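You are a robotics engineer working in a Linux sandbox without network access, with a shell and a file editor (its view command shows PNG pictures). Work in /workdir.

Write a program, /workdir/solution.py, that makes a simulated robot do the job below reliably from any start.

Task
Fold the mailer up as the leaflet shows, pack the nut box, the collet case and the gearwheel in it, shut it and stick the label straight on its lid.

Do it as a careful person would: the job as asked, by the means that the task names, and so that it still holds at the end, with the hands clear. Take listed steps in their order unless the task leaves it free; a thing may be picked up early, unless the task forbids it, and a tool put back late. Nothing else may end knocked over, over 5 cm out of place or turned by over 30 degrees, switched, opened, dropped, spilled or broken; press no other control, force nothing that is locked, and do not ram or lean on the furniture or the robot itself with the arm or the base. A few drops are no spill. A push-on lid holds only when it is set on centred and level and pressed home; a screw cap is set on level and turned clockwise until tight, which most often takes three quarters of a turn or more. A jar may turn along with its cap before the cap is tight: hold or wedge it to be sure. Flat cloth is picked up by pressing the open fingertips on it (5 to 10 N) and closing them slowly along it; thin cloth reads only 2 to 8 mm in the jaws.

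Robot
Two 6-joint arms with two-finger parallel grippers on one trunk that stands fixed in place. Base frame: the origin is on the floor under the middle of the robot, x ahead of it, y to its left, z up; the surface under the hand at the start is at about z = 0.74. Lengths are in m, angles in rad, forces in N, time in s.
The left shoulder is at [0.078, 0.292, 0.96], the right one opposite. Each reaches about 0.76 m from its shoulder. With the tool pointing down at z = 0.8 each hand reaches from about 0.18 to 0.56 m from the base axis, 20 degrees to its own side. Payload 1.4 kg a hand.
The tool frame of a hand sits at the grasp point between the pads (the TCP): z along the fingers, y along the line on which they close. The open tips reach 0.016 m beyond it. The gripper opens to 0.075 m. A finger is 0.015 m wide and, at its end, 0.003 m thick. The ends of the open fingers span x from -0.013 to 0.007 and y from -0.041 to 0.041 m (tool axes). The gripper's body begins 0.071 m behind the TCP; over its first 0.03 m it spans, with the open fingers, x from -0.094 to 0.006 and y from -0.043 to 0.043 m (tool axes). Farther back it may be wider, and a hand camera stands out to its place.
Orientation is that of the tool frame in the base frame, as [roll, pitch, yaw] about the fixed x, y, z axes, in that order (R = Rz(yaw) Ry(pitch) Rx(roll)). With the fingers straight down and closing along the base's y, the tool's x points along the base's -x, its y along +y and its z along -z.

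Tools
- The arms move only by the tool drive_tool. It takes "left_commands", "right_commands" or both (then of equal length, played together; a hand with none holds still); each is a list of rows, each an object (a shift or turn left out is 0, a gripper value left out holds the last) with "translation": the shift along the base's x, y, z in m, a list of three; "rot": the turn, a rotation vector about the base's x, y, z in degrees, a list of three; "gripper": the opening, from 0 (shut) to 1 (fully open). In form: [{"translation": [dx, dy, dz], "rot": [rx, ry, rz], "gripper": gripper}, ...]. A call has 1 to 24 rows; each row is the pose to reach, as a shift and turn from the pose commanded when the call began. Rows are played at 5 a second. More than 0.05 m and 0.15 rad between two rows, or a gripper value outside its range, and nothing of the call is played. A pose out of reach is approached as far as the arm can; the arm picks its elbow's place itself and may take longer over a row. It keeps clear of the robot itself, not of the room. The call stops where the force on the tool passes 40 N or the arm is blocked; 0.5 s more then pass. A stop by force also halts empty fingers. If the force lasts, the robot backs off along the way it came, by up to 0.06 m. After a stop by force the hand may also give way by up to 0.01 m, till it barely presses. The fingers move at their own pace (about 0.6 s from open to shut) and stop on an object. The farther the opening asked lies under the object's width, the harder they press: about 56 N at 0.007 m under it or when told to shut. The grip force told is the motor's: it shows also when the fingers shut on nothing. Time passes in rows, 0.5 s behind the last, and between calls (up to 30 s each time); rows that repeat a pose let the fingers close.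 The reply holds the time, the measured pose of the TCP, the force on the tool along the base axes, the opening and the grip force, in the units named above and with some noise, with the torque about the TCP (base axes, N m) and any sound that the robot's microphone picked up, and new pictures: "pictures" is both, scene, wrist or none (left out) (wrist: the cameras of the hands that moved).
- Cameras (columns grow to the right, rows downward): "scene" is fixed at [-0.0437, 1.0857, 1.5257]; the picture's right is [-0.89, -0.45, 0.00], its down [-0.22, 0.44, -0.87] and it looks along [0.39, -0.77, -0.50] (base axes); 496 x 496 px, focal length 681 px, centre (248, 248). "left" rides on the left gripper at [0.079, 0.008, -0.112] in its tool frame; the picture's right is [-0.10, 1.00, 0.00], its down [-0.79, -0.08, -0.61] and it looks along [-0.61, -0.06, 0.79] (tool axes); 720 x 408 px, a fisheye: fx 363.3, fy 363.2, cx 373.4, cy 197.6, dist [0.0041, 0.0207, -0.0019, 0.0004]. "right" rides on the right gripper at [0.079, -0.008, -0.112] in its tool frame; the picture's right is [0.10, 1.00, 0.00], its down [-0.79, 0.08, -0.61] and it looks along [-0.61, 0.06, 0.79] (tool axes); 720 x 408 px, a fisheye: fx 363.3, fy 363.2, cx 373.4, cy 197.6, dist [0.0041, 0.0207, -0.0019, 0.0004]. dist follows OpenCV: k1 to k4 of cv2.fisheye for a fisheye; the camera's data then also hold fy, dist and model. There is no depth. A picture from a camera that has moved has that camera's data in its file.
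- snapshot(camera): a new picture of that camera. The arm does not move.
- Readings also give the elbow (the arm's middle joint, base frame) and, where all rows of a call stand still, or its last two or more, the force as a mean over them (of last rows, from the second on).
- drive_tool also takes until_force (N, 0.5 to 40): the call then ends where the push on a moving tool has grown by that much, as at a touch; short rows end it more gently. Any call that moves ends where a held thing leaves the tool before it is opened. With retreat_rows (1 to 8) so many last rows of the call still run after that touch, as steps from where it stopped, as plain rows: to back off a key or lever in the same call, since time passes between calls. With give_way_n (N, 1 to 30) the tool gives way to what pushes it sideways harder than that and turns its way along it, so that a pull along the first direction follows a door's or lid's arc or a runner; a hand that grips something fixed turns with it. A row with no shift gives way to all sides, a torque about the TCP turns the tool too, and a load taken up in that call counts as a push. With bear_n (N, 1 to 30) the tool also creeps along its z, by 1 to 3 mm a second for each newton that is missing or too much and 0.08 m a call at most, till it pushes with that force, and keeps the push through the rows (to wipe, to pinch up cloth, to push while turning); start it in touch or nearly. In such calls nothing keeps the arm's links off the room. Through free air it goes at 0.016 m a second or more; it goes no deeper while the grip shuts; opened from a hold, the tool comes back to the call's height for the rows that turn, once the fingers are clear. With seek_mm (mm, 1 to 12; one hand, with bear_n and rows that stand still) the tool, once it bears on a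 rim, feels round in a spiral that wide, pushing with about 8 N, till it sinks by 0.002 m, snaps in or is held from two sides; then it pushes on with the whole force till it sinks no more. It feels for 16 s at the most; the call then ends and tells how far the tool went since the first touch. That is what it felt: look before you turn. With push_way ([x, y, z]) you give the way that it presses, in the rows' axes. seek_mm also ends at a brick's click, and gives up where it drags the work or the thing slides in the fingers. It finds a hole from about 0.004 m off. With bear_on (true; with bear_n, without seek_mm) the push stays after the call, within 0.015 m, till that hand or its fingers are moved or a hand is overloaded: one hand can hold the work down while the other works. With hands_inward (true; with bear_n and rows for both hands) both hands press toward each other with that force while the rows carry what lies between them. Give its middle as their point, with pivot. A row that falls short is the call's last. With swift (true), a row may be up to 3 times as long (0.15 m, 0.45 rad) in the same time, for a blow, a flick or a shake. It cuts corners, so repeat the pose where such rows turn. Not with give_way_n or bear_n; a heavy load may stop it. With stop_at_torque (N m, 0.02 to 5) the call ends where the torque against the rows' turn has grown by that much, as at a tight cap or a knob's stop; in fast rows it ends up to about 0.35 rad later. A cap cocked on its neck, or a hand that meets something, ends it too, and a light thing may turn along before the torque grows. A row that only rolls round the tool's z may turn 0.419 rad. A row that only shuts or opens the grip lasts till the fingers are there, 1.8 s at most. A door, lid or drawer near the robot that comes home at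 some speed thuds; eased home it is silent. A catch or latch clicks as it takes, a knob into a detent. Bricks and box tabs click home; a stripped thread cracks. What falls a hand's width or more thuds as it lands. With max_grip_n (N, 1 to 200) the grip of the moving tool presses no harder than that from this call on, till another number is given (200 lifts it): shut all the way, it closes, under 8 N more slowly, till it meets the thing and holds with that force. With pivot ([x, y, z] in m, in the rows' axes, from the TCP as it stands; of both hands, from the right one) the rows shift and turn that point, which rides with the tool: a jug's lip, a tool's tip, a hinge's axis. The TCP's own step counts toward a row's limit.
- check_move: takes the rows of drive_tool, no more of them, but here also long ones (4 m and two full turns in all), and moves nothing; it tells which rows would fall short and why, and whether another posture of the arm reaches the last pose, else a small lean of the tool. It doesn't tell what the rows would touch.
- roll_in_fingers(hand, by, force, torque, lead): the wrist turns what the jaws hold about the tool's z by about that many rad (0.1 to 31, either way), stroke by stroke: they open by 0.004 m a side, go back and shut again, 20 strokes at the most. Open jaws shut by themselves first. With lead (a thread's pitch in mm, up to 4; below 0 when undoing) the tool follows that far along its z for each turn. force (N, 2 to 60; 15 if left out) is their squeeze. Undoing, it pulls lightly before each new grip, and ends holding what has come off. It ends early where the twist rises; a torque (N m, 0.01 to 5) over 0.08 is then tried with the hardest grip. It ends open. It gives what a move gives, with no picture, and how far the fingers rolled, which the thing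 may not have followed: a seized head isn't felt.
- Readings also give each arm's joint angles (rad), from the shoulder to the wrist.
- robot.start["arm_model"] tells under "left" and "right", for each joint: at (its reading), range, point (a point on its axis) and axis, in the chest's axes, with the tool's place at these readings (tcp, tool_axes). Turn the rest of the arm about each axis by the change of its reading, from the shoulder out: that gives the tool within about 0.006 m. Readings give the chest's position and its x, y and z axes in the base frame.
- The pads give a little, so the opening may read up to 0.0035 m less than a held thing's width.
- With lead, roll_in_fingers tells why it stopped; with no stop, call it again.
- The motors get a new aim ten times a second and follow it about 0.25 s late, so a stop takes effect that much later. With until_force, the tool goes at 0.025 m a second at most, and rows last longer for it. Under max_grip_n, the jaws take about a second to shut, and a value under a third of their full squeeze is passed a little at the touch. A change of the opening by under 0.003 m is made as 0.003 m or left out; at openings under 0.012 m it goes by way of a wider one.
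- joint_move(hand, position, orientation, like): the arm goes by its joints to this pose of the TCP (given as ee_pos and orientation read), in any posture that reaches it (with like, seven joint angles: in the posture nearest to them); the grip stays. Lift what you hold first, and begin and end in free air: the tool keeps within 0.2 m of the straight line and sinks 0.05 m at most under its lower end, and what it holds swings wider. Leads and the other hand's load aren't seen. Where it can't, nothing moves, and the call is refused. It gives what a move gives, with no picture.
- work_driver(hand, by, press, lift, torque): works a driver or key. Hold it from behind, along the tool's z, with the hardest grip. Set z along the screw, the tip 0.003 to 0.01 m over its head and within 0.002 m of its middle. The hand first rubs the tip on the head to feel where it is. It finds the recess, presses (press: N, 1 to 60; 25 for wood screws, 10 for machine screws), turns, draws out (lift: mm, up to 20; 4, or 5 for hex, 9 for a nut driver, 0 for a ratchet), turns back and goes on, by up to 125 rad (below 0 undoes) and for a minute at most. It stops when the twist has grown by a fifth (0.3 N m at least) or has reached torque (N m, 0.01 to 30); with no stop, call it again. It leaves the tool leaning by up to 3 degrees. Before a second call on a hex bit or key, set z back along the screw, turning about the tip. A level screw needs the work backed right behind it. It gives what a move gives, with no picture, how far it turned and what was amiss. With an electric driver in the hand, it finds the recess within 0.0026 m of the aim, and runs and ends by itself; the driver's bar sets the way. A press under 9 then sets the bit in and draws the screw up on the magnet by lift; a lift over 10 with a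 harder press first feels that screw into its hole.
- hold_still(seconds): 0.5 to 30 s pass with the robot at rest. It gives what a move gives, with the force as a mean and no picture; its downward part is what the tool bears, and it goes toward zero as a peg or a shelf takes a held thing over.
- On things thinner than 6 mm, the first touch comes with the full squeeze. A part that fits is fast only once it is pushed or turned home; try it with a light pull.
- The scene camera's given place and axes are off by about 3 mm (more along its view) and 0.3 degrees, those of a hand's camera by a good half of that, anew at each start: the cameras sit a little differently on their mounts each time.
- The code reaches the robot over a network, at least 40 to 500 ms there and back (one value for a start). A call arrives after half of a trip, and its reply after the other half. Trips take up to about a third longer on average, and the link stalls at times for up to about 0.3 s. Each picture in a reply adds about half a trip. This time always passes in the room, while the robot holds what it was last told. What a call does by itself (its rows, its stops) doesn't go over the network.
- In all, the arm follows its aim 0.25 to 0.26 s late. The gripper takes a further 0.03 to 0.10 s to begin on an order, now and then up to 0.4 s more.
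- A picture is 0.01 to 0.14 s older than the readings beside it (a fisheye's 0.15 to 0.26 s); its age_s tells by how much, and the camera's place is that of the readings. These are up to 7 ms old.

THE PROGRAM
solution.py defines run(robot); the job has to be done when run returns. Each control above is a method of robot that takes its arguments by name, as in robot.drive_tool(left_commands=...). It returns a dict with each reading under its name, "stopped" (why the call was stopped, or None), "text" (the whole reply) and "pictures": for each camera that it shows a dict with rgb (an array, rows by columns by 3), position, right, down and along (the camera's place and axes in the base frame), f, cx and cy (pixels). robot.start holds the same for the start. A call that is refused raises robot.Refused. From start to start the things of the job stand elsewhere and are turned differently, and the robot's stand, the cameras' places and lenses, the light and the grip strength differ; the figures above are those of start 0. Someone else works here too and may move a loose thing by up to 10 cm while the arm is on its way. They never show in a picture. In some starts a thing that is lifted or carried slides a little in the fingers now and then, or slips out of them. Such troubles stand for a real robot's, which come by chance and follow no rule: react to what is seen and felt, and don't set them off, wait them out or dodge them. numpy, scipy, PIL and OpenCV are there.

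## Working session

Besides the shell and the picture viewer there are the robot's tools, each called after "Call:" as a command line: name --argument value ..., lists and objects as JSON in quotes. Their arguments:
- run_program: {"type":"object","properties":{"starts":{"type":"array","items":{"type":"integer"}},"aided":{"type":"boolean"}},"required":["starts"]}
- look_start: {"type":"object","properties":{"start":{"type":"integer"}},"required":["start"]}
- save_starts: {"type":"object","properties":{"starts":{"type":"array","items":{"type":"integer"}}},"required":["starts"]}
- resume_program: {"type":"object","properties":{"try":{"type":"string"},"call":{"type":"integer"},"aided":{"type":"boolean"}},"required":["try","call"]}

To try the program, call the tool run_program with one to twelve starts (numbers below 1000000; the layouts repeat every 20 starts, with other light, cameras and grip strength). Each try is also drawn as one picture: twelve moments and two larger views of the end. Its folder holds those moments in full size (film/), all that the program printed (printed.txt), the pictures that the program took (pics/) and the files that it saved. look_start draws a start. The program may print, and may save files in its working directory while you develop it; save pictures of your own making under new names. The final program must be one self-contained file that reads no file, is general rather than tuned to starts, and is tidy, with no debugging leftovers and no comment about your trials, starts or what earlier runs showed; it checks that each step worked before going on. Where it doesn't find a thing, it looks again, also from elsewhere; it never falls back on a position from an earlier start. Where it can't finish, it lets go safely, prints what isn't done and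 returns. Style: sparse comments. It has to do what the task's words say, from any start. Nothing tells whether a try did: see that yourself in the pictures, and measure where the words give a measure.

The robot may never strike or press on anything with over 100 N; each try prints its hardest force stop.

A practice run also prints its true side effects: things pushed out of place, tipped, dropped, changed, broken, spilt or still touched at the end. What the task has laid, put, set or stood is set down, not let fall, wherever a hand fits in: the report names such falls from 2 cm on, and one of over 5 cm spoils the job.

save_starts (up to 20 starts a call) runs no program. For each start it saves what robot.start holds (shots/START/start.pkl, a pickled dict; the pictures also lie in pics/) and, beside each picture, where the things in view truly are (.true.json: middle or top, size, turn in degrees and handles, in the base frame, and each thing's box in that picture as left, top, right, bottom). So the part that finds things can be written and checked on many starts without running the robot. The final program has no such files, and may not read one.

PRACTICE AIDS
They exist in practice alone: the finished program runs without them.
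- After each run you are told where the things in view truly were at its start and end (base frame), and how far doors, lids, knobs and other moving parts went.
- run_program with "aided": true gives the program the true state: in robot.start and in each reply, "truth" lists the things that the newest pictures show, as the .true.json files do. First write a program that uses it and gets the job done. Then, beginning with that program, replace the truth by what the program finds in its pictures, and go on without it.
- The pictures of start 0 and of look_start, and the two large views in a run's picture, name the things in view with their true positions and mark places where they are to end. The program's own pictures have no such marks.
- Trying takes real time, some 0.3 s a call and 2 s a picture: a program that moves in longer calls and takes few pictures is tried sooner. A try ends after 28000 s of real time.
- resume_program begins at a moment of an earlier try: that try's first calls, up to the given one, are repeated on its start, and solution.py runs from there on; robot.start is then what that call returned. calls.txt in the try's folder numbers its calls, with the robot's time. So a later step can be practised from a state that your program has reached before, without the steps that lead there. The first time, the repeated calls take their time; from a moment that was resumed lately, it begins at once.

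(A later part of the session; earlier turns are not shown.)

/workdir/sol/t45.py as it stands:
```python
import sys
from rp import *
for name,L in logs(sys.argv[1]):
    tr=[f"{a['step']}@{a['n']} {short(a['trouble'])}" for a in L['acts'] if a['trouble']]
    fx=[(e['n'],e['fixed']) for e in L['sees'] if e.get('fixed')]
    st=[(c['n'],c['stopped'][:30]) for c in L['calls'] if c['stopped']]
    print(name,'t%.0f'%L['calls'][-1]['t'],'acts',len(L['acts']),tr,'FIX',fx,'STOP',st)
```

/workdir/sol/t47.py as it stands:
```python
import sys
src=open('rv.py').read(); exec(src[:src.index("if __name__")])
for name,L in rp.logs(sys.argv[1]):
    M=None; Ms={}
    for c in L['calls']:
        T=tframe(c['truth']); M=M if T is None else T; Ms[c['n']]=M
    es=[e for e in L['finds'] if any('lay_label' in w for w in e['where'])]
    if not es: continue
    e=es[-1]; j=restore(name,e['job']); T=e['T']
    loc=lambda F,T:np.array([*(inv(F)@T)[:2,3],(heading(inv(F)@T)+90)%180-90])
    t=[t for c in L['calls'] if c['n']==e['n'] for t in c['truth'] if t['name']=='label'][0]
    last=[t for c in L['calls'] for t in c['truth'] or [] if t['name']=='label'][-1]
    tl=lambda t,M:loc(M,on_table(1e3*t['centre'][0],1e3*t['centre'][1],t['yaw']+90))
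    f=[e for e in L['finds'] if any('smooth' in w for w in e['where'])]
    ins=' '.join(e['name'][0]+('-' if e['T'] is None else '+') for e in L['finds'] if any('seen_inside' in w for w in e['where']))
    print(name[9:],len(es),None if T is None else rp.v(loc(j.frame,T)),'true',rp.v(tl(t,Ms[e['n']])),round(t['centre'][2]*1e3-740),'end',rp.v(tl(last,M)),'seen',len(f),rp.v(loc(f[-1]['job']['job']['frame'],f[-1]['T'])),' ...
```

```bash
cd /workdir/sol; export OMP_NUM_THREADS=1 OPENBLAS_NUM_THREADS=1; python3 t45.py 125 | sed 's/STOP.*//' | cut -c1-260; python3 t47.py 125 | cut -c1-200; python3 rp.py 125_62 a | cut -c1-200
```

```text
125_start61 t2008 acts 37 ['1@19 the nut box has been moved @park:1433.pick:1387 n23'] FIX [] 
125_start62 t2586 acts 41 ['17@812 the label is not in the fingers @stick_label:1951.lay_label:1981 n836', '17@844 the label is not in the fingers @stick_label:1951.lay_label:1981 n866', '17@873 the label is not in the fingers @stick_label:1951.lay_label:1981 
125_start63 t1837 acts 34 [] FIX [] 
125_start66 t1804 acts 34 [] FIX [] 
125_start68 t1906 acts 37 [] FIX [] 
125_start69 t1810 acts 34 [] FIX [] 
125_start70 t1924 acts 36 ['9@443 stopped in row 10 (left ..; the commanded pose is now the me @fold_side:1727.swing:1168 n448'] FIX [] 
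125_start72 t1909 acts 34 [] FIX [] 
125_start75 t1983 acts 36 [] FIX [] 
125_start76 t1814 acts 34 [] FIX [] 
125_start77 t2124 acts 36 [] FIX [] 
125_start78 t1903 acts 36 [] FIX [] 
61 1 (7,2,-7) true (6,-0,2) 108 end (0,3,1) seen 1 (-2,1,-0) cam (-35,141,288) n+ c+ g+
== 125_start62 NOT DONE sticking the label on t2586
0@0  | 1@22  | 2@36 front9^26 Rfe12^29 | 2@112 front85^142 Rfe-2 Lfe-6 | 3@133 Rw11^29 | 3@169 back41^82 Rw-0 | 3@196 back141 Rbe-9 Rw16 | 4@215 back73 Rbe141 | 5@250 Rbe84 front78 Rfe134 | 6@261 backTraceback (most recent call last):
  File "/workdir/sol/t47.py", line 16, in <module>
    print(name[9:],len(es),None if T is None else rp.v(loc(j.frame,T)),'true',rp.v(tl(t,Ms[e['n']])),round(t['centre'][2]*1e3-740),'end',rp.v(tl(last,M)),'seen',len(f),rp.v(loc(f[-1]['job']['job']['frame'],f[-1]['T'])),'cam',rp.v(apply(inv(j.frame),apply(j.left.pose(),CAMERA))),ins)
                                                                                                                                                                             ~~~^^^^^^^^^^^^^^^^^^^^^^^^^^^^^^^^^^^^^^^^^
  File "/workdir/sol/t47.py", line 10, in <lambda>
    loc=lambda F,T:np.array([*(inv(F)@T)[:2,3],(heading(inv(F)@T)+90)%180-90])
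                               ~~~~~~^~
ValueError: matmul: Input operand 1 does not have enough dimensions (has 0, gufunc core with signature (n?,k),(k,m?)->(n?,m?) requires 1)
```

```bash
cd /workdir/sol; cat p3.py
```

```text
# ---------------------------------------------------------------- hands at the bench

ZERO = np.zeros(3)
RAIL = np.array([4, 0, -65.0])
CAMERA = np.array([79, 0, -112.0])
SHUT_FINGERS = np.array([(x, y, z) for z in range(16, -45, -2)
                         for x in np.linspace(np.interp(z, [-44, -20, 0, 16], [-75, -42, -22, -9]), 4, 7)
                         for y in np.interp(z, [-44, -20, 0, 16], [17, 10, 6, 3]) * np.array([1, -1])])
LABEL_HEIGHT = 66
# The bench as it lies round the dispenser: front edge, foot of the leaflet, and the blocks to keep clear of.
BENCH_EDGE, LEAFLET = -320, np.array([-25, 365, 0])
DISPENSER = [(pose(), (-43, -30, 60), (45, 30, 68)), (pose(), (-12, -40, 0), (60, 40, 66)),
             (pose(), (60, -42, 0), (148, 42, 82))]
FIXTURES = DISPENSER + [(pose(), (180, -900, 0), (400, 900, 900)), (pose(), (-400, -900, 0), (180, -270, 110)),
                        (pose(LEAFLET, ry(27)), (0, 0, 0), (150, 420, 298))]
# Where the fingertips stand for a look at the mailer: x, y, z, inward yaw and pitch.
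STANDS = [(-50, 130, 170, 0, 10), (-20, 170, 170, 65, 20), (-30, 60, 250, 0, 0), (-90, 150, 130, 35, 15)]
# Inward yaw and pitch for a look at a point; from the side, neither the front wall nor a droop foreshortens things.
VIEW_TURNS = [(0, 5), (45, 5), (0, 25), (90, 5), (0, -12), (45, 25), (45, -12), (-35, 10), (0, 40)]
SIDE_TURNS = [(90, 5), (90, 15), (75, 20), (90, 25), (75, 32), (45, 25), (0, 15), (0, 25)]


class Edge:
    """Poses that put a finger on the free edge of a panel, which leaves its hinge toward an azimuth."""

    def __init__(self, hands, arm, hinge, azimuth, length, pitch):
        self.hands, self.arm, self.hinge, self.axes = hands, arm, np.r_[hinge, 0], rz(azimuth)
        self.length, self.turn = length, pitched(90 if azimuth < 0 else -90, pitch)
        self.offset = np.zeros(3)

    def way(self, angle):
        return self.axes @ [cos(angle), 0, sin(angle)]

    def at(self, angle, lean, opening, depth=0, out=0, up=0, inset=0):
        """Open jaws touch with the pad of the outer finger, shut ones with their back."""
        R = self.axes @ ry(lean) @ self.turn
        y = np.sign(self.way(0) @ R[:, 1]) * (opening / 2 if opening else -3 - 0.19 * depth)
        point = self.hinge + (self.length - inset) * self.way(angle) + out * self.way(0) + up * UP + self.offset
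        return self.hands.place(self.arm, point, R, [4 - depth / 3, y, 16 - depth])

    def settle(self, way):
        """Take the place where the finger has come to rest as the true one along this way."""
        self.offset -= way * np.clip(way @ self.hands.lag(self.arm), -7, 7)

    def force(self, angle, push, lift=0):
        """A push toward the hinge, aimed at the holding hand so that the blank does not turn."""
        force = lift * self.way(angle + 90) - push * self.way(angle)
        ahead, aside, _ = (self.hands.held - self.hinge - self.length * self.way(angle)) @ self.axes
        return force + self.axes[:, 1] * 0.45 * (self.way(0) @ force) * np.clip(aside / ahead, -0.5, 0.5)


class Hands:
    """Looking, moving and the basic handling of card. Points and forces are in the mailer's frame."""

    def __init__(self, robot):
        self.body = Body(robot)
        self.left, self.right = self.arms = self.body.arms
        self.eye = Tracker(self.arms)
        self.frame, self.folds = on_table(400, 0), self.eye.folds
        self.bench, self.loose, self.latched = None, {}, []
        self.holder = self.held = self.hold_pose = None
        self.failures = 0

    def place(self, arm, point, R, contact=TIP):
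        arm.contact = np.array(contact, float)
        return self.frame @ pose(point - R @ arm.contact, R)

    def tip_at(self, arm, x, y, z, yaw, pitch, roll=0):
        """The lowest corner of the fingertips is at height z."""
        R = pitched(yaw, pitch, roll)
        return self.place(arm, [x, y, z + 9 * abs(R[2, 0]) + 2 * abs(R[2, 1])], R)

    def shifted(self, T, *shift):
        return pose(self.frame[:3, :3] @ shift) @ T

    def lag(self, arm):
        return arm.lag() @ self.frame[:3, :3]

    def plan(self, arm, path=None, force=None, opening=None):
        path = [arm.goal] if path is None else path if isinstance(path, list) else [path]
        return path, force if force is None else np.array(force, float) @ self.frame[:3, :3].T, opening

    def go(self, arm, path=None, force=None, opening=None, **options):
        self.body.move({arm: self.plan(arm, path, force, opening)}, **options)

    def fixtures(self, margin, parts=FIXTURES):
        return [block(self.bench @ T, low, high, margin) for T, low, high in parts]

    def blocks(self, margin=15, without=()):
        found = [block(pose(), (-200, -470, 0), (TRUNK[0], 470, TRUNK[1]), margin / 2)]
        found += [block(pose(arm.points[0] * [1, 1, 0]), (-60, -60, 0), (60, 60, 1020), margin) for arm in self.arms]
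        if 'table' not in without:
            found.append(block(pose(), (0, -900, 0), (1000, 900, TABLE), margin + 5))
        if self.bench is not None:
            found += self.fixtures(margin + 5)
        found += [block(T, SHAPES[name].min(0) * [1, 1, 0], SHAPES[name].max(0) * [1, 1, 0] + 17 * UP, margin)
                  for name, T in self.loose.items() if name not in without]
        if 'mailer' not in without:
            found += [block(T, [*PANELS[name][3].min(0), 0], [*PANELS[name][3].max(0), CARD], margin)
                      for name, T in unfold(self.frame, self.folds).items()]
        return found

    def tightness(self, arm, poses, opening, blocks):
        """Positive where the arm lacks reach or room at one of these poses."""
        Q, miss = map(np.array, zip(*map(arm.posture, poses)))
        return max(self.body.intrusion(arm, Q, opening, blocks).max(), 3 * miss.max() - 3)

    def first_free(self, arm, poses, opening, blocks):
        return next((G for G in poses if self.tightness(arm, [G], opening, blocks) <= 0), None)

    def travel(self, arm, G, opening=0, hold=1, **options):
        """Go through free air; with no opening given, the grip stays."""
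        self.body.get_in_step(arm)
        path, excess = self.body.route(arm, G, max(opening or 0, arm.opening), self.blocks())
        if excess > 16:
            raise Trouble(f'the {arm.name} hand has no free way')
        self.go(arm, path, [ZERO], opening, hold=hold, **options)

    def stand_by(self, arm):
        spots = (pose([x, self.frame[1, 3] + arm.side * y, 990], pitched(-arm.side * 15, 0))
                 for y in (270, 220, 330, 170) for x in (300, 260, 340))
        G = self.first_free(arm, spots, 0, self.blocks(25))
        if G is not None and gap(G, arm.goal)[0] > 30:
            self.travel(arm, G, hold=0)

    def snap(self, arm):
        return View(arm, self.body.call('snapshot', camera=arm.name)['pictures'][arm.name])

    def see(self, view, flat=False):
        """Take in one picture of the mailer."""
        before = [arm.pose() for arm in self.arms]
        for hinge in self.latched:
            self.eye.expect(hinge, 90, 0.7)
        seen = self.eye.observe_flat(view) if flat else self.eye.observe([view])
        for arm, T in zip(self.arms, before):
            arm.goal = arm.pose() @ inv(T) @ arm.goal
        self.frame, self.folds = self.eye.frame, self.eye.folds
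        return seen

    def expect(self, **folds):
        """Each hinge is given its likely angle after the next action, and the doubt about that."""
        for name, (angle, doubt) in folds.items():
            self.eye.expect(name.replace('_', ' '), angle, doubt)

    def look(self, arm, *hinges, first=0):
        """Look at the mailer, and again from elsewhere while it or one of these hinges stays in doubt."""
        self.eye.unsettle(*((2, 1, 1.5) if self.holder else (5, 2.5, 1.5)))
        self.folds, seen = self.eye.folds, False
        for x, y, z, yaw, pitch in [STANDS[first]] + STANDS[:first] + STANDS[first + 1:]:
            tries = (self.tip_at(arm, x + dx, arm.side * y, z + dz, -arm.side * yaw, pitch)
                     for dx, dz in ((0, 0), (-30, 20), (30, 20), (0, 50)))
            G = self.first_free(arm, tries, 0, self.blocks())
            if G is None:
                continue
            self.travel(arm, G, hold=2)
            seen |= self.see(self.snap(arm))
            if seen and all(self.eye.doubt_of(hinge) < 3.5 for hinge in hinges):
                return
        if not seen:
            raise Trouble('the mailer cannot be made out')

    def views_of(self, arm, point, distance, turns=VIEW_TURNS):
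        """Pictures with this point of the room well clear of the fingers, from one free pose after another."""
        offset = CAMERA + distance * np.array([-sin(19), 0, cos(19)])
        for yaw, pitch in turns:
            R = pitched(-arm.side * yaw, pitch)
            G = pose(point - R @ offset, R)
            if self.tightness(arm, [G], 0, self.blocks()) <= 0:
                self.travel(arm, G, hold=2)
                yield self.snap(arm)

    def first_find(self, views, name, height, where):
        """The thing's pose from the first of up to three views that shows it, or None."""
        finds = (find_thing(view, name, height, where) for view in islice(views, 3))
        return next((T for T in finds if T is not None), None)

    def take_hold(self, arm, point):
        self.holder, self.held, self.hold_pose = arm, np.r_[point, 0], arm.goal

    def holds_at(self, arm, G):
        return self.holder is arm and gap(self.hold_pose, G)[0] < 9

    def release(self):
        arm, self.holder = self.holder, None
        if arm:
            arm.torque = ZERO
            self.go(arm, force=ZERO, hold=2)
            if arm.opening > 1.2:
                self.go(arm, opening=32, hold=3)
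            self.go(arm, back(arm.goal, 45, 35))

    def back_off(self):
        """Let go of whatever is held and draw both hands into free air."""
        holder, self.holder = self.holder, None
        for arm in sorted(self.arms, key=lambda arm: arm is holder):
            arm.torque = ZERO
            opening = arm.opening + (12 if arm.opening > 16 else 32) if arm.opening > 1.2 else None
            for way in ((45, 30), (0, 60), (30, 0), (0, 40)):
                if self.body.intrusion(arm, arm.ik(arm.goal, arm.q)[0], arm.opening, self.blocks(10))[0] <= 0:
                    break
                try:
                    self.go(arm, None, [ZERO], opening, hold=3)
                    self.go(arm, back(arm.goal, *way), step=12)
                except Trouble:
                    continue

    def press(self, arm, x, y, yaw, pitch, force=22, roll=0):
        """Hold the mailer down with the shut fingertips."""
        G = lambda z: self.tip_at(arm, x, y, z, yaw, pitch, roll)
        if self.holds_at(arm, G(3)):
            return
        self.release()
        self.travel(arm, back(G(32), 20), hold=0, max_grip_n=30)
        self.go(arm, G(10), hold=1)
        J = arm.jacobian(arm.q)[1][:3]
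        give = np.linalg.norm(J @ (J[2] / STIFFNESS))
        force = min(force, 4000 / np.abs(J[2, 3:]).max(), 138 / give) * 0.93 ** min(self.failures, 4)
        self.go(arm, G(3), -4 * UP, step=1.5)
        self.go(arm, G(3), -force * UP, hold=5)
        self.take_hold(arm, (x, y))

    def pinch(self, arm, force):
        self.go(arm, opening=0, hold=5, max_grip_n=force)
        if arm.opening < 1.2:
            raise Trouble(f'the {arm.name} hand has missed the card')

    def touch(self, arm, panel, x, y, R, folds, gap=0):
        """The shut fingers against a panel's outer face with their tip over (x, y); also the way they push."""
        T = unfold(pose(), {**self.folds, **folds})[panel]
        tip = apply(T, [x, y, 0])
        P = apply(inv(T), tip + (SHUT_FINGERS - TIP) @ R.T)
        cell = np.clip(P[:, :2] + 300.5, 0, 599).astype(int)
        deepest = P[PANEL_MAP[cell[:, 0], cell[:, 1]] == list(PANELS).index(panel), 2].max()
        return self.place(arm, tip - T[:3, 2] * (deepest + gap), R), T[:3, 2]

    def follow(self, arm, path, angles, push, most, extra=lambda a: 0, size=3, gain=0.15, within=6, tries=3, braced=False):
        """Push along an arc, a piece at a time and harder where the hand trails. path gives pose and direction."""
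        for i in range(0, len(angles), size):
            piece = angles[i:i + size]
            for _ in range(tries):
                poses, ways = zip(*map(path, piece))
                forces = [push * way + extra(a) for a, way in zip(piece, ways)]
                plans = {arm: self.plan(arm, list(poses), forces)}
                if braced:
                    counter = [(-min(force[0], 0), 0, arm.other.force[2]) for force in forces]
                    plans[arm.other] = self.plan(arm.other, [arm.other.goal] * len(piece), counter)
                self.body.move(plans, hold=1)
                lag, piece = self.lag(arm) @ ways[-1], piece[-1:]
                push = np.clip(push + gain * max(lag, -8), 0.5, most)
                if lag < within:
                    break
            if lag > 25:
                raise Trouble('a panel does not give way')

    def overfold(self, arm, path, angles):
        """Bend a wall far enough for its crease to stay."""
        self.follow(arm, path, angles, 4, 12, size=len(angles), gain=0.7, within=1, tries=5)
        self.body.wait(8)

    def pry(self, arm, hinge, azimuth, length, top, push, lift=1, pitch=1):
        """Lift a flat panel a little, by the friction of one pad on its edge."""
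        edge, down = Edge(self, arm, hinge, azimuth, length, pitch), -4 * UP
        G = lambda angle, out=0, up=0: edge.at(angle, 10, 36, 0, out, up)
        self.travel(arm, G(0, 9, 35), 36, hold=0, max_grip_n=40)
        self.go(arm, G(0, 6, 6), hold=1)
        self.go(arm, G(0, 6), down, hold=1, step=1)
        edge.settle(UP)
        for out, force in ((2, edge.force(0, 6) + 0.8 * down), (0, edge.force(0, push) + 0.6 * down)):
            self.go(arm, G(0, out), force, hold=4)
            edge.settle(edge.way(0))
        angles = [0, 1, 3, 6, *range(10, top - 2, 5), top]
        self.go(arm, [G(a) for a in angles], [edge.force(a, push * (1 - a / 200), lift + a / 35) for a in angles], hold=1)
        self.body.wait(2)
        self.go(arm, G(top), ZERO, hold=1)
        self.go(arm, [G(top * (1 - k / 8), 2 + 3 * k) for k in range(5)] + [G(top / 2, 20, 35)])

    def swing(self, arm, hinge, length, start, top, lean, push, deep, seconds):
        """Take a side panel by its free edge with the shut fingers and push it round."""
        edge, flat = Edge(self, arm, hinge, arm.side * 90, length, 21), start < 6
        depth = min(length * sin(start) + 1.5, deep)
        down, out, inward = -3 * UP * (depth < deep), 5 if flat else 10, 5 if flat else 3.5

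        def G(angle, out=0, up=0):
            over = angle > 103 - lean(angle)
            return edge.at(angle, lean(angle), 0, 0 if over else depth, out, up, depth if over else 0)

        self.travel(arm, G(start, out + 6, 35), hold=0, max_grip_n=20)
        self.go(arm, G(start, out, 5), hold=1)
        if depth < deep:
            self.go(arm, G(start, out), down, hold=1, step=1)
            edge.settle(UP)
        self.go(arm, [G(start, out - 1), G(start, 2)], edge.force(0, inward) + 0.6 * down, hold=2, step=1.5)
        if flat:
            edge.settle(edge.way(0))
        angles = [start, start + 2, start + 5, *np.arange(start + 10, top - 2, 5), top]
        self.follow(arm, lambda a: (G(a), edge.way(a + 90)), angles, push, 5.5, size=4, tries=2,
                    extra=lambda a: edge.force(a, np.interp(a, [min(start, 44), 45, 65], [inward, 2, 0])))
        self.body.wait(seconds)
        rest = 0.62 * top - 14
        self.go(arm, [G(a) for a in np.linspace(top, rest, 6)] + [G(rest, 10, 3), G(rest, 20, 50)], [ZERO])

    def fold_in(self, arm, path, start, top, push, most, come, leave, braced=False):
        """Push a flap of the lid round by its face, far enough to stay at a right angle."""
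        G = path(start, 13)[0]
        self.travel(arm, self.shifted(G, *come), hold=0, max_grip_n=20)
        self.go(arm, G, hold=1)
        self.follow(arm, path, [start, *np.arange(start + 5, top - 5, 10), top], push, most, braced=braced)
        self.body.wait(5)
        angles = np.linspace(top, top / 2, 6)
        self.go(arm, [path(a)[0] for a in angles[1:]] + [path(angles[-1] - 5, 8)[0]], [ZERO], step=20)
        self.go(arm, self.shifted(arm.goal, *leave))
```

```bash
cd /workdir/sol; sed -n 1,420p p4.py
```

```text
# ---------------------------------------------------------------- the job

SIZES = {'gearwheel': (39, 39), 'nut box': (56, 36), 'collet case': (60, 38)}
BERTHS = {'nut box': (26, 0), 'collet case': (-25, 0), 'gearwheel': (22, 17)}
LID_TOP = 68
LABEL_GRIP = np.array([-29, -19, 0])
SLIDE_POINTS = [(x, 128, 0) for x in (-85, -68, 68, 85)] + [(x, 218, 0) for x in (-30, 30)]


def room_map():
    """Distance from the flat blank and from the patches where the left hand comes down beside it."""
    taken = PANEL_MAP >= 0
    taken[300 - 50:300 + 5, 300:300 + 245] = taken[300 - 105:300 + 105, 300:300 + 150] = True
    return cv2.distanceTransform(np.uint8(~taken), cv2.DIST_L2, 5)


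ROOM = room_map()


def jaws(name, yaw):
    """The width of an item between the fingers, and the opening with which they come down."""
    width = SIZES[name][yaw % 180 == 0]
    return width, min(width + 24, 75)


def side_folds(name, outer, rolled):
    """A side's three hinges when its outer wall is raised and the inner one is rolled over by these angles."""
    top = np.interp(rolled, [0, 50, 120, 150, 180], [0, 4, 25, 50, 90])
    return {name + ' outer': outer, name + ' top': top, name + ' inner': rolled - top}


class Job(Hands):
    def __init__(self, robot):
        super().__init__(robot)
        self.start, self.packed, self.label = robot.start, [], 'on the dispenser'
        self.width = self.nudges = self.attempt = 0
        self.taken_at, self.last_put, self.shut = None, None, False

    def steps(self):
        """Each step as (what it is, test that it is done, action, most actions)."""
        at_least = lambda hinge, angle: lambda: self.folds[hinge] >= angle
        yield 'finding the things', self.knows_bench, self.survey, 3
        yield 'clearing the bench for the blank', lambda: not self.in_the_way(), self.clear_bench, 7
        yield 'raising the front wall', at_least('front', 70), self.raise_front, 10
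        yield 'raising the back wall', at_least('back', 70), self.raise_back, 10
        for arm in (self.right, self.left):
            for wall in ('back', 'front'):
                ear = f'{arm.name} {wall} ear'
                yield f'folding the {ear} in', at_least(ear, 68), partial(self.fold_ear, arm, wall), 5
            yield (f'folding the {arm.name} side', lambda: arm.name + ' outer' in self.latched,
                   partial(self.fold_side, arm), 18)
        for name in BERTHS:
            yield f'packing the {name}', lambda: name in self.packed, partial(self.pack, name), 8
        yield 'folding the flap', at_least('flap', 57), self.fold_flap, 4
        for arm in self.arms:
            yield f'folding the {arm.name} wing', at_least(arm.name + ' wing', 80), partial(self.fold_wing, arm), 4
        yield 'shutting the lid', lambda: self.shut, self.shut_lid, 4
        yield 'sticking the label on', lambda: self.label == 'stuck', self.stick_label, 5
        yield 'pressing the lid home', lambda: self.shut, self.shut_lid, 3

    def achieve(self, done, action, most):
        self.failures = 0
        for attempt in range(most):
            self.attempt = attempt
            if done():
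                return True
            try:
                action()
            except Trouble:
                self.failures += 1
                self.start_afresh()
        return done()

    def start_afresh(self):
        self.put_back()
        self.back_off()
        self.eye.unsettle(10, 5, 4)
        for arm in [self.left] if self.label == 'in the hand' else [self.right, self.left]:
            try:
                self.stand_by(arm.other)
                if self.bench is not None:
                    self.look(arm, first=1)
            except Trouble:
                self.back_off()

    # Finding things and making room

    def knows_bench(self):
        return self.bench is not None and len(self.loose) + len(self.packed) == len(ITEMS)

    def note_things(self, view):
        for name in ITEMS:
            found = None if name in self.packed else find_thing(view, name, TABLE, partial(self.may_lie, name))
            if found is not None:
                self.loose[name] = found
        if view.arm is self.right:
            found = find_thing(view, 'label', TABLE + LABEL_HEIGHT, lambda p: -400 < p[1] - self.frame[1, 3] < -80)
            if found is not None:
                self.bench = on_table(*found[:2, 3])

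    def may_lie(self, name, point):
        """On the bench; the pale collets in their case are not the gearwheel."""
        case = self.loose.get('collet case') if name == 'gearwheel' else None
        return (150 < point[0] < 640 and -100 < point[1] - self.frame[1, 3] < 750
                and (case is None or math.dist(case[:2, 3], point[:2]) > 30))

    def survey(self):
        """Find the blank, the items and the label, and learn from the pictures how the arms truly stand."""
        for arm in (self.right, self.left):
            view = self.snap(arm)
            if arm.opening > 70:
                self.eye.check_mount(view)
            if self.see(view, flat=True):
                self.note_things(view)
        for arm in (self.right, self.left):
            self.stand_by(arm.other)
            for x, y, z, yaw, pitch in ((-60, 150, 220, -10, 10), (-30, 120, 150, 70, 15), (-70, 40, 110, 20, 15)):
                centre = np.clip(self.frame[:2, 3], (340, -200), (440, 100))
                G = pose([*centre + (x, arm.side * y), TABLE + z], pitched(-arm.side * yaw, pitch))
                if self.tightness(arm, [G], 0, self.blocks()) <= 0:
                    self.travel(arm, G, hold=2)
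                    view = self.snap(arm)
                    if self.see(view, flat=True):
                        self.note_things(view)
        self.stand_by(self.left)
        for y in (-200, -320, -100):
            if self.bench is None:
                self.travel(self.right, pose([320, self.frame[1, 3] + y, 1000], pitched(0, 25)), hold=2)
                self.note_things(self.snap(self.right))
        self.stand_by(self.right)
        for name in ITEMS:
            if name not in self.loose:
                self.find_item(name)

    def find_item(self, name):
        """Look where it was last seen, then all over the left half of the bench."""
        last = self.loose.pop(name, None)
        spots = [] if last is None else [(last[:3, 3], 220)]
        spots += [([x, self.frame[1, 3] + y, TABLE], 330) for x in (300, 420) for y in (280, 460, 130)]
        spots += [(self.frame[:3, 3], 260)]
        for point, distance in spots:
            for view in islice(self.views_of(self.left, point, distance), 1):
                self.note_things(view)
            if name in self.loose:
                return self.loose[name]
        return None

    def spot(self, stage):
        """Where the mailer has to stand, between the robot's body, the wall, the dispenser and the leaflet."""
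        x, y = self.bench[:2, 3]
        ahead, aside = {'front': ((346, 370, 388, 438), (222, 222, 222, 212)),
                        'back': ((304, 304, 315, 360), (227, 227, 235, 235)),
                        'right': ((358, 372, 380, 380), (305, 265, 245, 235)),
                        'left': ((356, 370, 375, 380), (138, 156, 215, 235)),
                        'lid': ((376, 383, 383, 383), (165, 210, 220, 235))}[stage]
        depths = 460, 510, 560, 610
        return on_table(np.interp(x, depths, ahead), y + np.interp(x, depths, aside))

    def room_for(self, name, T):
        """How far an item at this pose stays from everywhere the blank is going to be."""
        stops = [self.frame] + [self.spot(stage) for stage in ('front', 'back', 'right', 'left')]
        frames = [between(a, b, u) for a, b in zip(stops, stops[1:]) for u in np.linspace(0, 1, 6)]
        P = np.vstack([apply(inv(frame) @ T, SHAPES[name]) for frame in frames])
        return ROOM[tuple(np.clip(P[:, :2] + 300, 0, 599).astype(int).T)].min()

    def in_the_way(self):
        return sorted((name for name, T in self.loose.items() if self.room_for(name, T) < 12),
                      key=lambda name: -self.loose[name][1, 3])

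    def clear_bench(self):
        name = self.in_the_way()[0]
        self.stand_by(self.right)
        if self.find_item(name) is not None:
            self.park(name)

    def grasp_pose(self, T, yaw, pitch):
        R = pitched(heading(T) + yaw, pitch)
        tip = T[:3, 3] + rz(heading(T) + yaw) @ [7 * sin(pitch), 0, 2 + 7 * sin(abs(pitch))]
        return pose(tip - R @ TIP, R)

    def can_grasp(self, name, T, yaw, pitch):
        G = self.grasp_pose(T, yaw, pitch)
        return self.tightness(self.left, [G, back(G, 0, 45)], jaws(name, yaw)[1], self.blocks(6, ('table', name))) <= 0

    def grasps(self, name, T, pitches, yaws=(0, 180)):
        """The turns and pitches with which the left hand can take an item at this pose."""
        yaws = sorted(range(0, 360, 20) if name == 'gearwheel' else yaws, key=lambda a: -cos(heading(T) + a + 55))
        return ((yaw, pitch) for pitch in pitches for yaw in yaws if self.can_grasp(name, T, yaw, pitch))

    def pick(self, name, yaw, pitch):
        arm, T = self.left, self.loose[name]
        self.travel(arm, back(self.grasp_pose(T, yaw, pitch), 0, 45), jaws(name, yaw)[1], hold=2, max_grip_n=20)
        again = find_thing(self.snap(arm), name, TABLE, partial(self.may_lie, name))
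        if again is None:
            raise Trouble(f'the {name} is no longer there')
        again = min(again, again @ pose(ZERO, rz(180)), key=lambda found: gap(found, T)[1])
        if max(gap(again, T)) > 15:
            raise Trouble(f'the {name} has been moved')
        G = self.grasp_pose(again, yaw, pitch)
        self.go(arm, [back(G, 0, 25), G], hold=2, step=8)
        self.go(arm, opening=0, hold=6)
        self.width = jaws(name, yaw)[0]
        self.check_grip(name)
        self.taken_at = G
        self.go(arm, back(G, 0, 35), step=12)
        self.check_grip(name)

    def check_grip(self, name):
        if not (14 if name == 'gearwheel' else self.width - 7) < self.left.opening < self.width + 4:
            raise Trouble(f'the {name} is not in the fingers')

    def set_down(self, G):
        arm = self.left
        self.travel(arm, back(G, 0, 35), None, step=20)
        self.go(arm, G, hold=2, step=8)
        self.go(arm, opening=max(arm.opening, self.width) + 16, hold=3)
        self.taken_at = None
        self.go(arm, back(G, 0, 50))

    def put_back(self):
        """An item that is still in the fingers goes back to where it came from."""
        arm, G, self.taken_at = self.left, self.taken_at, None
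        if G is not None and arm.opening > 12:
            with suppress(Trouble):
                self.go(arm, back(arm.goal, 0, max(0, TABLE + 110 - arm.goal[2, 3])), [ZERO], step=12)
                self.set_down(G)

    def park(self, name):
        """Put an item on the nearest free spot, turned so that it can be packed from there."""
        T = self.loose[name]
        x, y = self.bench[:2, 3]
        spots = [on_table(a, b, turn) for a in np.arange(max(x + BENCH_EDGE + 50, 250), x - 75, 25)
                 for b in np.arange(y + 440, y + 730, 20) for turn in (-70, -40)]
        others = [other[:3, 3] for key, other in self.loose.items() if key != name]
        spots = [S for S in spots if cdist([S[:3, 3]], others or [ZERO]).min() > 75
                 and (self.latched or self.room_for(name, S) > 25)]
        spots.sort(key=lambda S: gap(S, T)[0])
        pitches = 15, 0, 30, -15
        yaw, pitch = next(chain(self.grasps(name, T, pitches), self.grasps(name, T, pitches, (90, 270)), [(None, 0)]))
        turn = 0 if yaw is None or name == 'gearwheel' else yaw % 180
        target = next((S for S in spots if self.can_grasp(name, S, 0, 35) and self.can_grasp(name, S, turn, pitch)), None)
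        if target is None or yaw is None:
            raise Trouble(f'there is no room to move the {name}')
        self.pick(name, yaw, pitch)
        self.set_down(self.grasp_pose(target, turn, pitch))
        self.loose[name] = target
        self.find_item(name)

    # Moving the mailer

    def bring_to(self, stage):
        spot = self.spot(stage)
        low, high = (-8, -10, -5), (8, 12, 5)
        if stage == 'front' and not self.failures:
            low, high = ((-4, -45, -12), (60, 45, 12)) if spot[0, 3] < 410 else ((-4, -30, -5), (15, 15, 12))
        for slack, wide in zip((1.3, 1, 1, 1.3, 2), (9, 13, 16, 11, 14)):
            off = offset(spot, self.frame) / slack
            if (low < off).all() and (off < high).all():
                return
            self.release()
            if self.folds['front'] < 55:
                arm = self.slide(spot @ pose([6, 0, 0]), wide)
            else:
                arm = self.left if self.folds['right inner'] > 15 and not self.latched else self.right
                self.stand_by(arm.other)
                self.hold_front(arm, spot)
                self.release()
            self.look(arm)
        raise Trouble('the mailer cannot be brought to its place')

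    def way_round(self, spot):
        """A stop on the way to this spot that keeps the flat blank off the dispenser and the leaflet."""
        outline, fixtures = np.vstack(OUTLINES), self.fixtures(10) + self.fixtures(32, DISPENSER)

        def via(shift):
            return pose([*shift, 0]) @ between(self.frame, spot, 0.4)

        def cost(shift):
            frames = [between(via(shift), end, u) for end in (self.frame, spot) for u in np.linspace(0, 0.9, 7)]
            rubs = [min(clearance(apply(frame, outline), fixtures).min(), 0) for frame in frames]
            return np.square(rubs).sum() + np.square(shift).sum() / 30

        return via(min(((x, y) for x in (0, -15, -30) for y in range(-36, 37, 12)), key=cost))

    def slide(self, spot, wide):
        """Take the flat blank lightly between the fingertips of both hands and slide it."""
        def G(arm, frame, point, out=0, up=0):
            pitch = np.interp(apply(frame, point)[0], [280, 520], [0, 26])
            edge = Edge(self, arm, (point[0], 0), arm.side * 90, abs(point[1]), pitch)
            return frame @ inv(self.frame) @ edge.at(0, 10, 56, 0, out, up + level[arm])

        def both(stations, squeeze, down, **options):
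            line = stations[-1][0][:3, :3] @ (points[self.right] - points[self.left])
            self.body.move({arm: ([G(arm, frame, points[arm], *rest) for frame, *rest in stations],
                                  arm.side * squeeze * line / np.linalg.norm(line) - down * UP, None)
                            for arm in self.arms}, **options)

        for arm in self.arms:
            self.stand_by(arm)
        blocks, here, choices, level = self.blocks(8, ('table', 'mailer')), self.frame, [], dict.fromkeys(self.arms, 0)
        via = self.way_round(spot)
        for share in (1, 0.5, 0):
            end = between(via, spot, share)
            rated = [[(max(self.tightness(arm, [G(arm, frame, point, 8) for frame in (here, via, end)], 56, blocks),
                           self.bench[0, 3] + BENCH_EDGE + 20 - apply(here, point)[0]), point)
                      for point in np.array(SLIDE_POINTS) * [1, arm.side, 1]] for arm in self.arms]
            choices += [(max(a, b, 0) + abs(p[0] - q[0]) / 30 + (p[1] - q[1]) / 100 - 6 * share, end, p, q)
                        for a, p in rated[0] for b, q in rated[1] if abs(p[0] - q[0]) < 0.35 * (p[1] - q[1])]
        _, spot, *points = min(choices, key=lambda choice: choice[0])
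        points = dict(zip(self.arms, points))
        for arm in self.arms:
            self.travel(arm, G(arm, here, points[arm], wide, 35), 56, hold=0, max_grip_n=40)
        both([(here, wide, 6)], 0, 0, hold=1)
        both([(here, wide)], 0, 4, hold=1, step=1)
        level = {arm: -np.clip(arm.lag()[2], -7, 7) for arm in self.arms}
        both([(here, 4), (here, 0)], 4.5, 3, hold=2, step=2)
        if self.lag(self.left)[1] - self.lag(self.right)[1] > 20:  # a fingertip has gone over the edge
            spot = here
        else:
            both([(via, 0), (spot, 0)], 4.5, 2.5, hold=3, step=5, turn=1.5)
        self.eye.expect_at(spot, 15, 6)
        both([(spot, 0)], 0, 0, hold=2)
        both([(spot, 8, 4), (spot, 12, 40)], 0, 0, step=10)
        self.frame = spot
        self.stand_by(self.left)
        return self.right

    def hold_front(self, arm, spot):
        """Pinch the front wall from the side, carry the mailer to this spot and hold it down there."""
        def G(z):
            wall = pose([-51.5, 0, 0], ry(min(self.folds['front'], 90) - 90))
            return self.frame @ wall @ inv(self.frame) @ self.tip_at(arm, 0, arm.side * 45, z, -arm.side * 90, 48)

        if self.holds_at(arm, G(50)):
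            return
        self.release()
        self.travel(arm, back(G(85), 20), 40, hold=0, max_grip_n=22)
        self.go(arm, [back(G(70), 10), G(50)], hold=2, step=15)
        self.pinch(arm, 22)
        self.frame = spot
        self.eye.expect_at(spot, 8, 4)
        self.go(arm, G(52), hold=3, step=10, turn=3)
        if np.linalg.norm(self.lag(arm)[:2]) > 3:
            self.go(arm, force=np.clip(0.2 * self.lag(arm), -2, 2) * [1, 1, 0], hold=3)
        self.go(arm, G(50), -(8 if len(self.latched) == 6 else 1) * UP, hold=3)
        self.take_hold(arm, (-51.5, arm.side * 45))

    # Front and back wall

    def raise_front(self):
        self.bring_to('front')
        arm, start, ear = self.right, self.folds['front'], self.folds['right front ear']
        if start < 5:
            self.press(self.left, 15, 10, -82, 42, roll=-16)
            self.pry(arm, (-78, -80), -90, 48, 32 if ear > 4 else 28, 7)  # lets the fingertip under the ear's edge
            self.expect(front=(10, 7), right_front_ear=(9, 5))
            self.pry(arm, (-51.5, -108), 180, 62, 36, 6.5, 1.7, -4)
        else:
            self.press(self.left, 20, 68, -86, 40, roll=-8)
            if start > 45 and ear > 4:
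                self.expect(front=(42, 10), right_front_ear=(1, 4))
                self.flatten_ear(arm, start)
            else:
                self.expect(front=(78, 28), left_front_ear=(-8, 8), right_front_ear=(-2, 12))
                self.push_front(arm, start)
        self.look(arm, 'front', first=1)

    def flatten_ear(self, arm, wall):
        """A creased ear props the front wall on the side panel, so it is pushed back."""
        def G(ear):
            T = unfold(pose(), {'front': wall, 'right front ear': ear})['right front ear']
            return self.place(arm, apply(T, [-70, -126, CARD]) + [3, 0, 0], pitched(90, 10), [4, 0, 16])

        self.travel(arm, back(G(45), 0, 55), hold=0, max_grip_n=20)
        self.go(arm, G(45), hold=1, step=15)
        self.go(arm, [G(20), G(-12)], (-5, 0, -1), hold=2, step=5)
        self.body.wait(4)
        self.go(arm, [G(30), back(G(30), 0, 55)], [ZERO])

    def push_front(self, arm, start):
        edge, depth = Edge(self, arm, (-51.5, -48), 180, 65, 26), min(65 * sin(start), 22)
        G = lambda angle, out=0, up=0: edge.at(angle, 8, 60, depth, out, up)
        down = -2.5 * UP * (start < 12)
        self.travel(arm, G(start, 14, depth + 20), 60, hold=0, max_grip_n=40)
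        self.go(arm, G(start, 12), down, hold=1, step=6)
        self.go(arm, G(start), edge.force(0, 3.5 + 2 * cos(start)) + down / 2, hold=2)
        angles = np.linspace(start, 78, int((78 - start) / 5) + 2)[1:]
        self.go(arm, [G(a) for a in angles], [edge.force(a / 2, 3.5 * cos(a) + 2.5, 1) for a in angles], hold=1)
        face = lambda angle, up=0: edge.at(angle, 8, 60, up=up, inset=13)
        self.overfold(arm, lambda a: (face(a), edge.way(min(a, 138) + 90)), [90, 110, 120, 132, 140, 147])
        self.go(arm, [face(a) for a in (110, 85, 68)], [ZERO], hold=2)
        self.go(arm, face(68, 70))

    def raise_back(self):
        self.bring_to('back')
        if self.folds['back'] >= 28:
            self.push_back()
        elif self.folds['right wing'] >= 7:
            self.lift_back()
        else:
            self.stand_by(self.right)
            self.press(self.left, 150, 18, -70, 32)
            self.expect(right_wing=(14, 10))
            self.pry(self.right, (178, -72.5), -90, 55.5, 40, 8)
        self.look(self.right, 'back', 'lid', 'right wing')

    def lift_back(self):
        """Use the right wing as a handle to lift the lid and the back wall."""
        arm, start = self.right, min(self.folds['right wing'], 45)
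        self.press(self.left, 150, 18, -70, 32)
        self.expect(right_wing=(10, 18))
        edge, depth = Edge(self, arm, (178, -72.5), -90, 55.5, 14), min(55.5 * sin(start) + 1.5, 25)
        self.travel(arm, edge.at(start, 12, 54, depth, 12, 35), 54, hold=0, max_grip_n=7)
        self.go(arm, edge.at(start, 12, 54, depth, 10, 5), hold=1)
        self.go(arm, edge.at(start, 12, 54, depth, 10), -3 * UP, hold=1, step=1.5)
        self.go(arm, edge.at(start, 12, 54, depth), edge.force(0, 5) - 2 * UP, hold=2)
        angles = np.linspace(start, 55, 9)[1:]
        self.go(arm, [edge.at(a, np.interp(a, [20, 55], [12, 35]), 54, np.interp(a, [30, 55], [depth, 20])) for a in angles],
```

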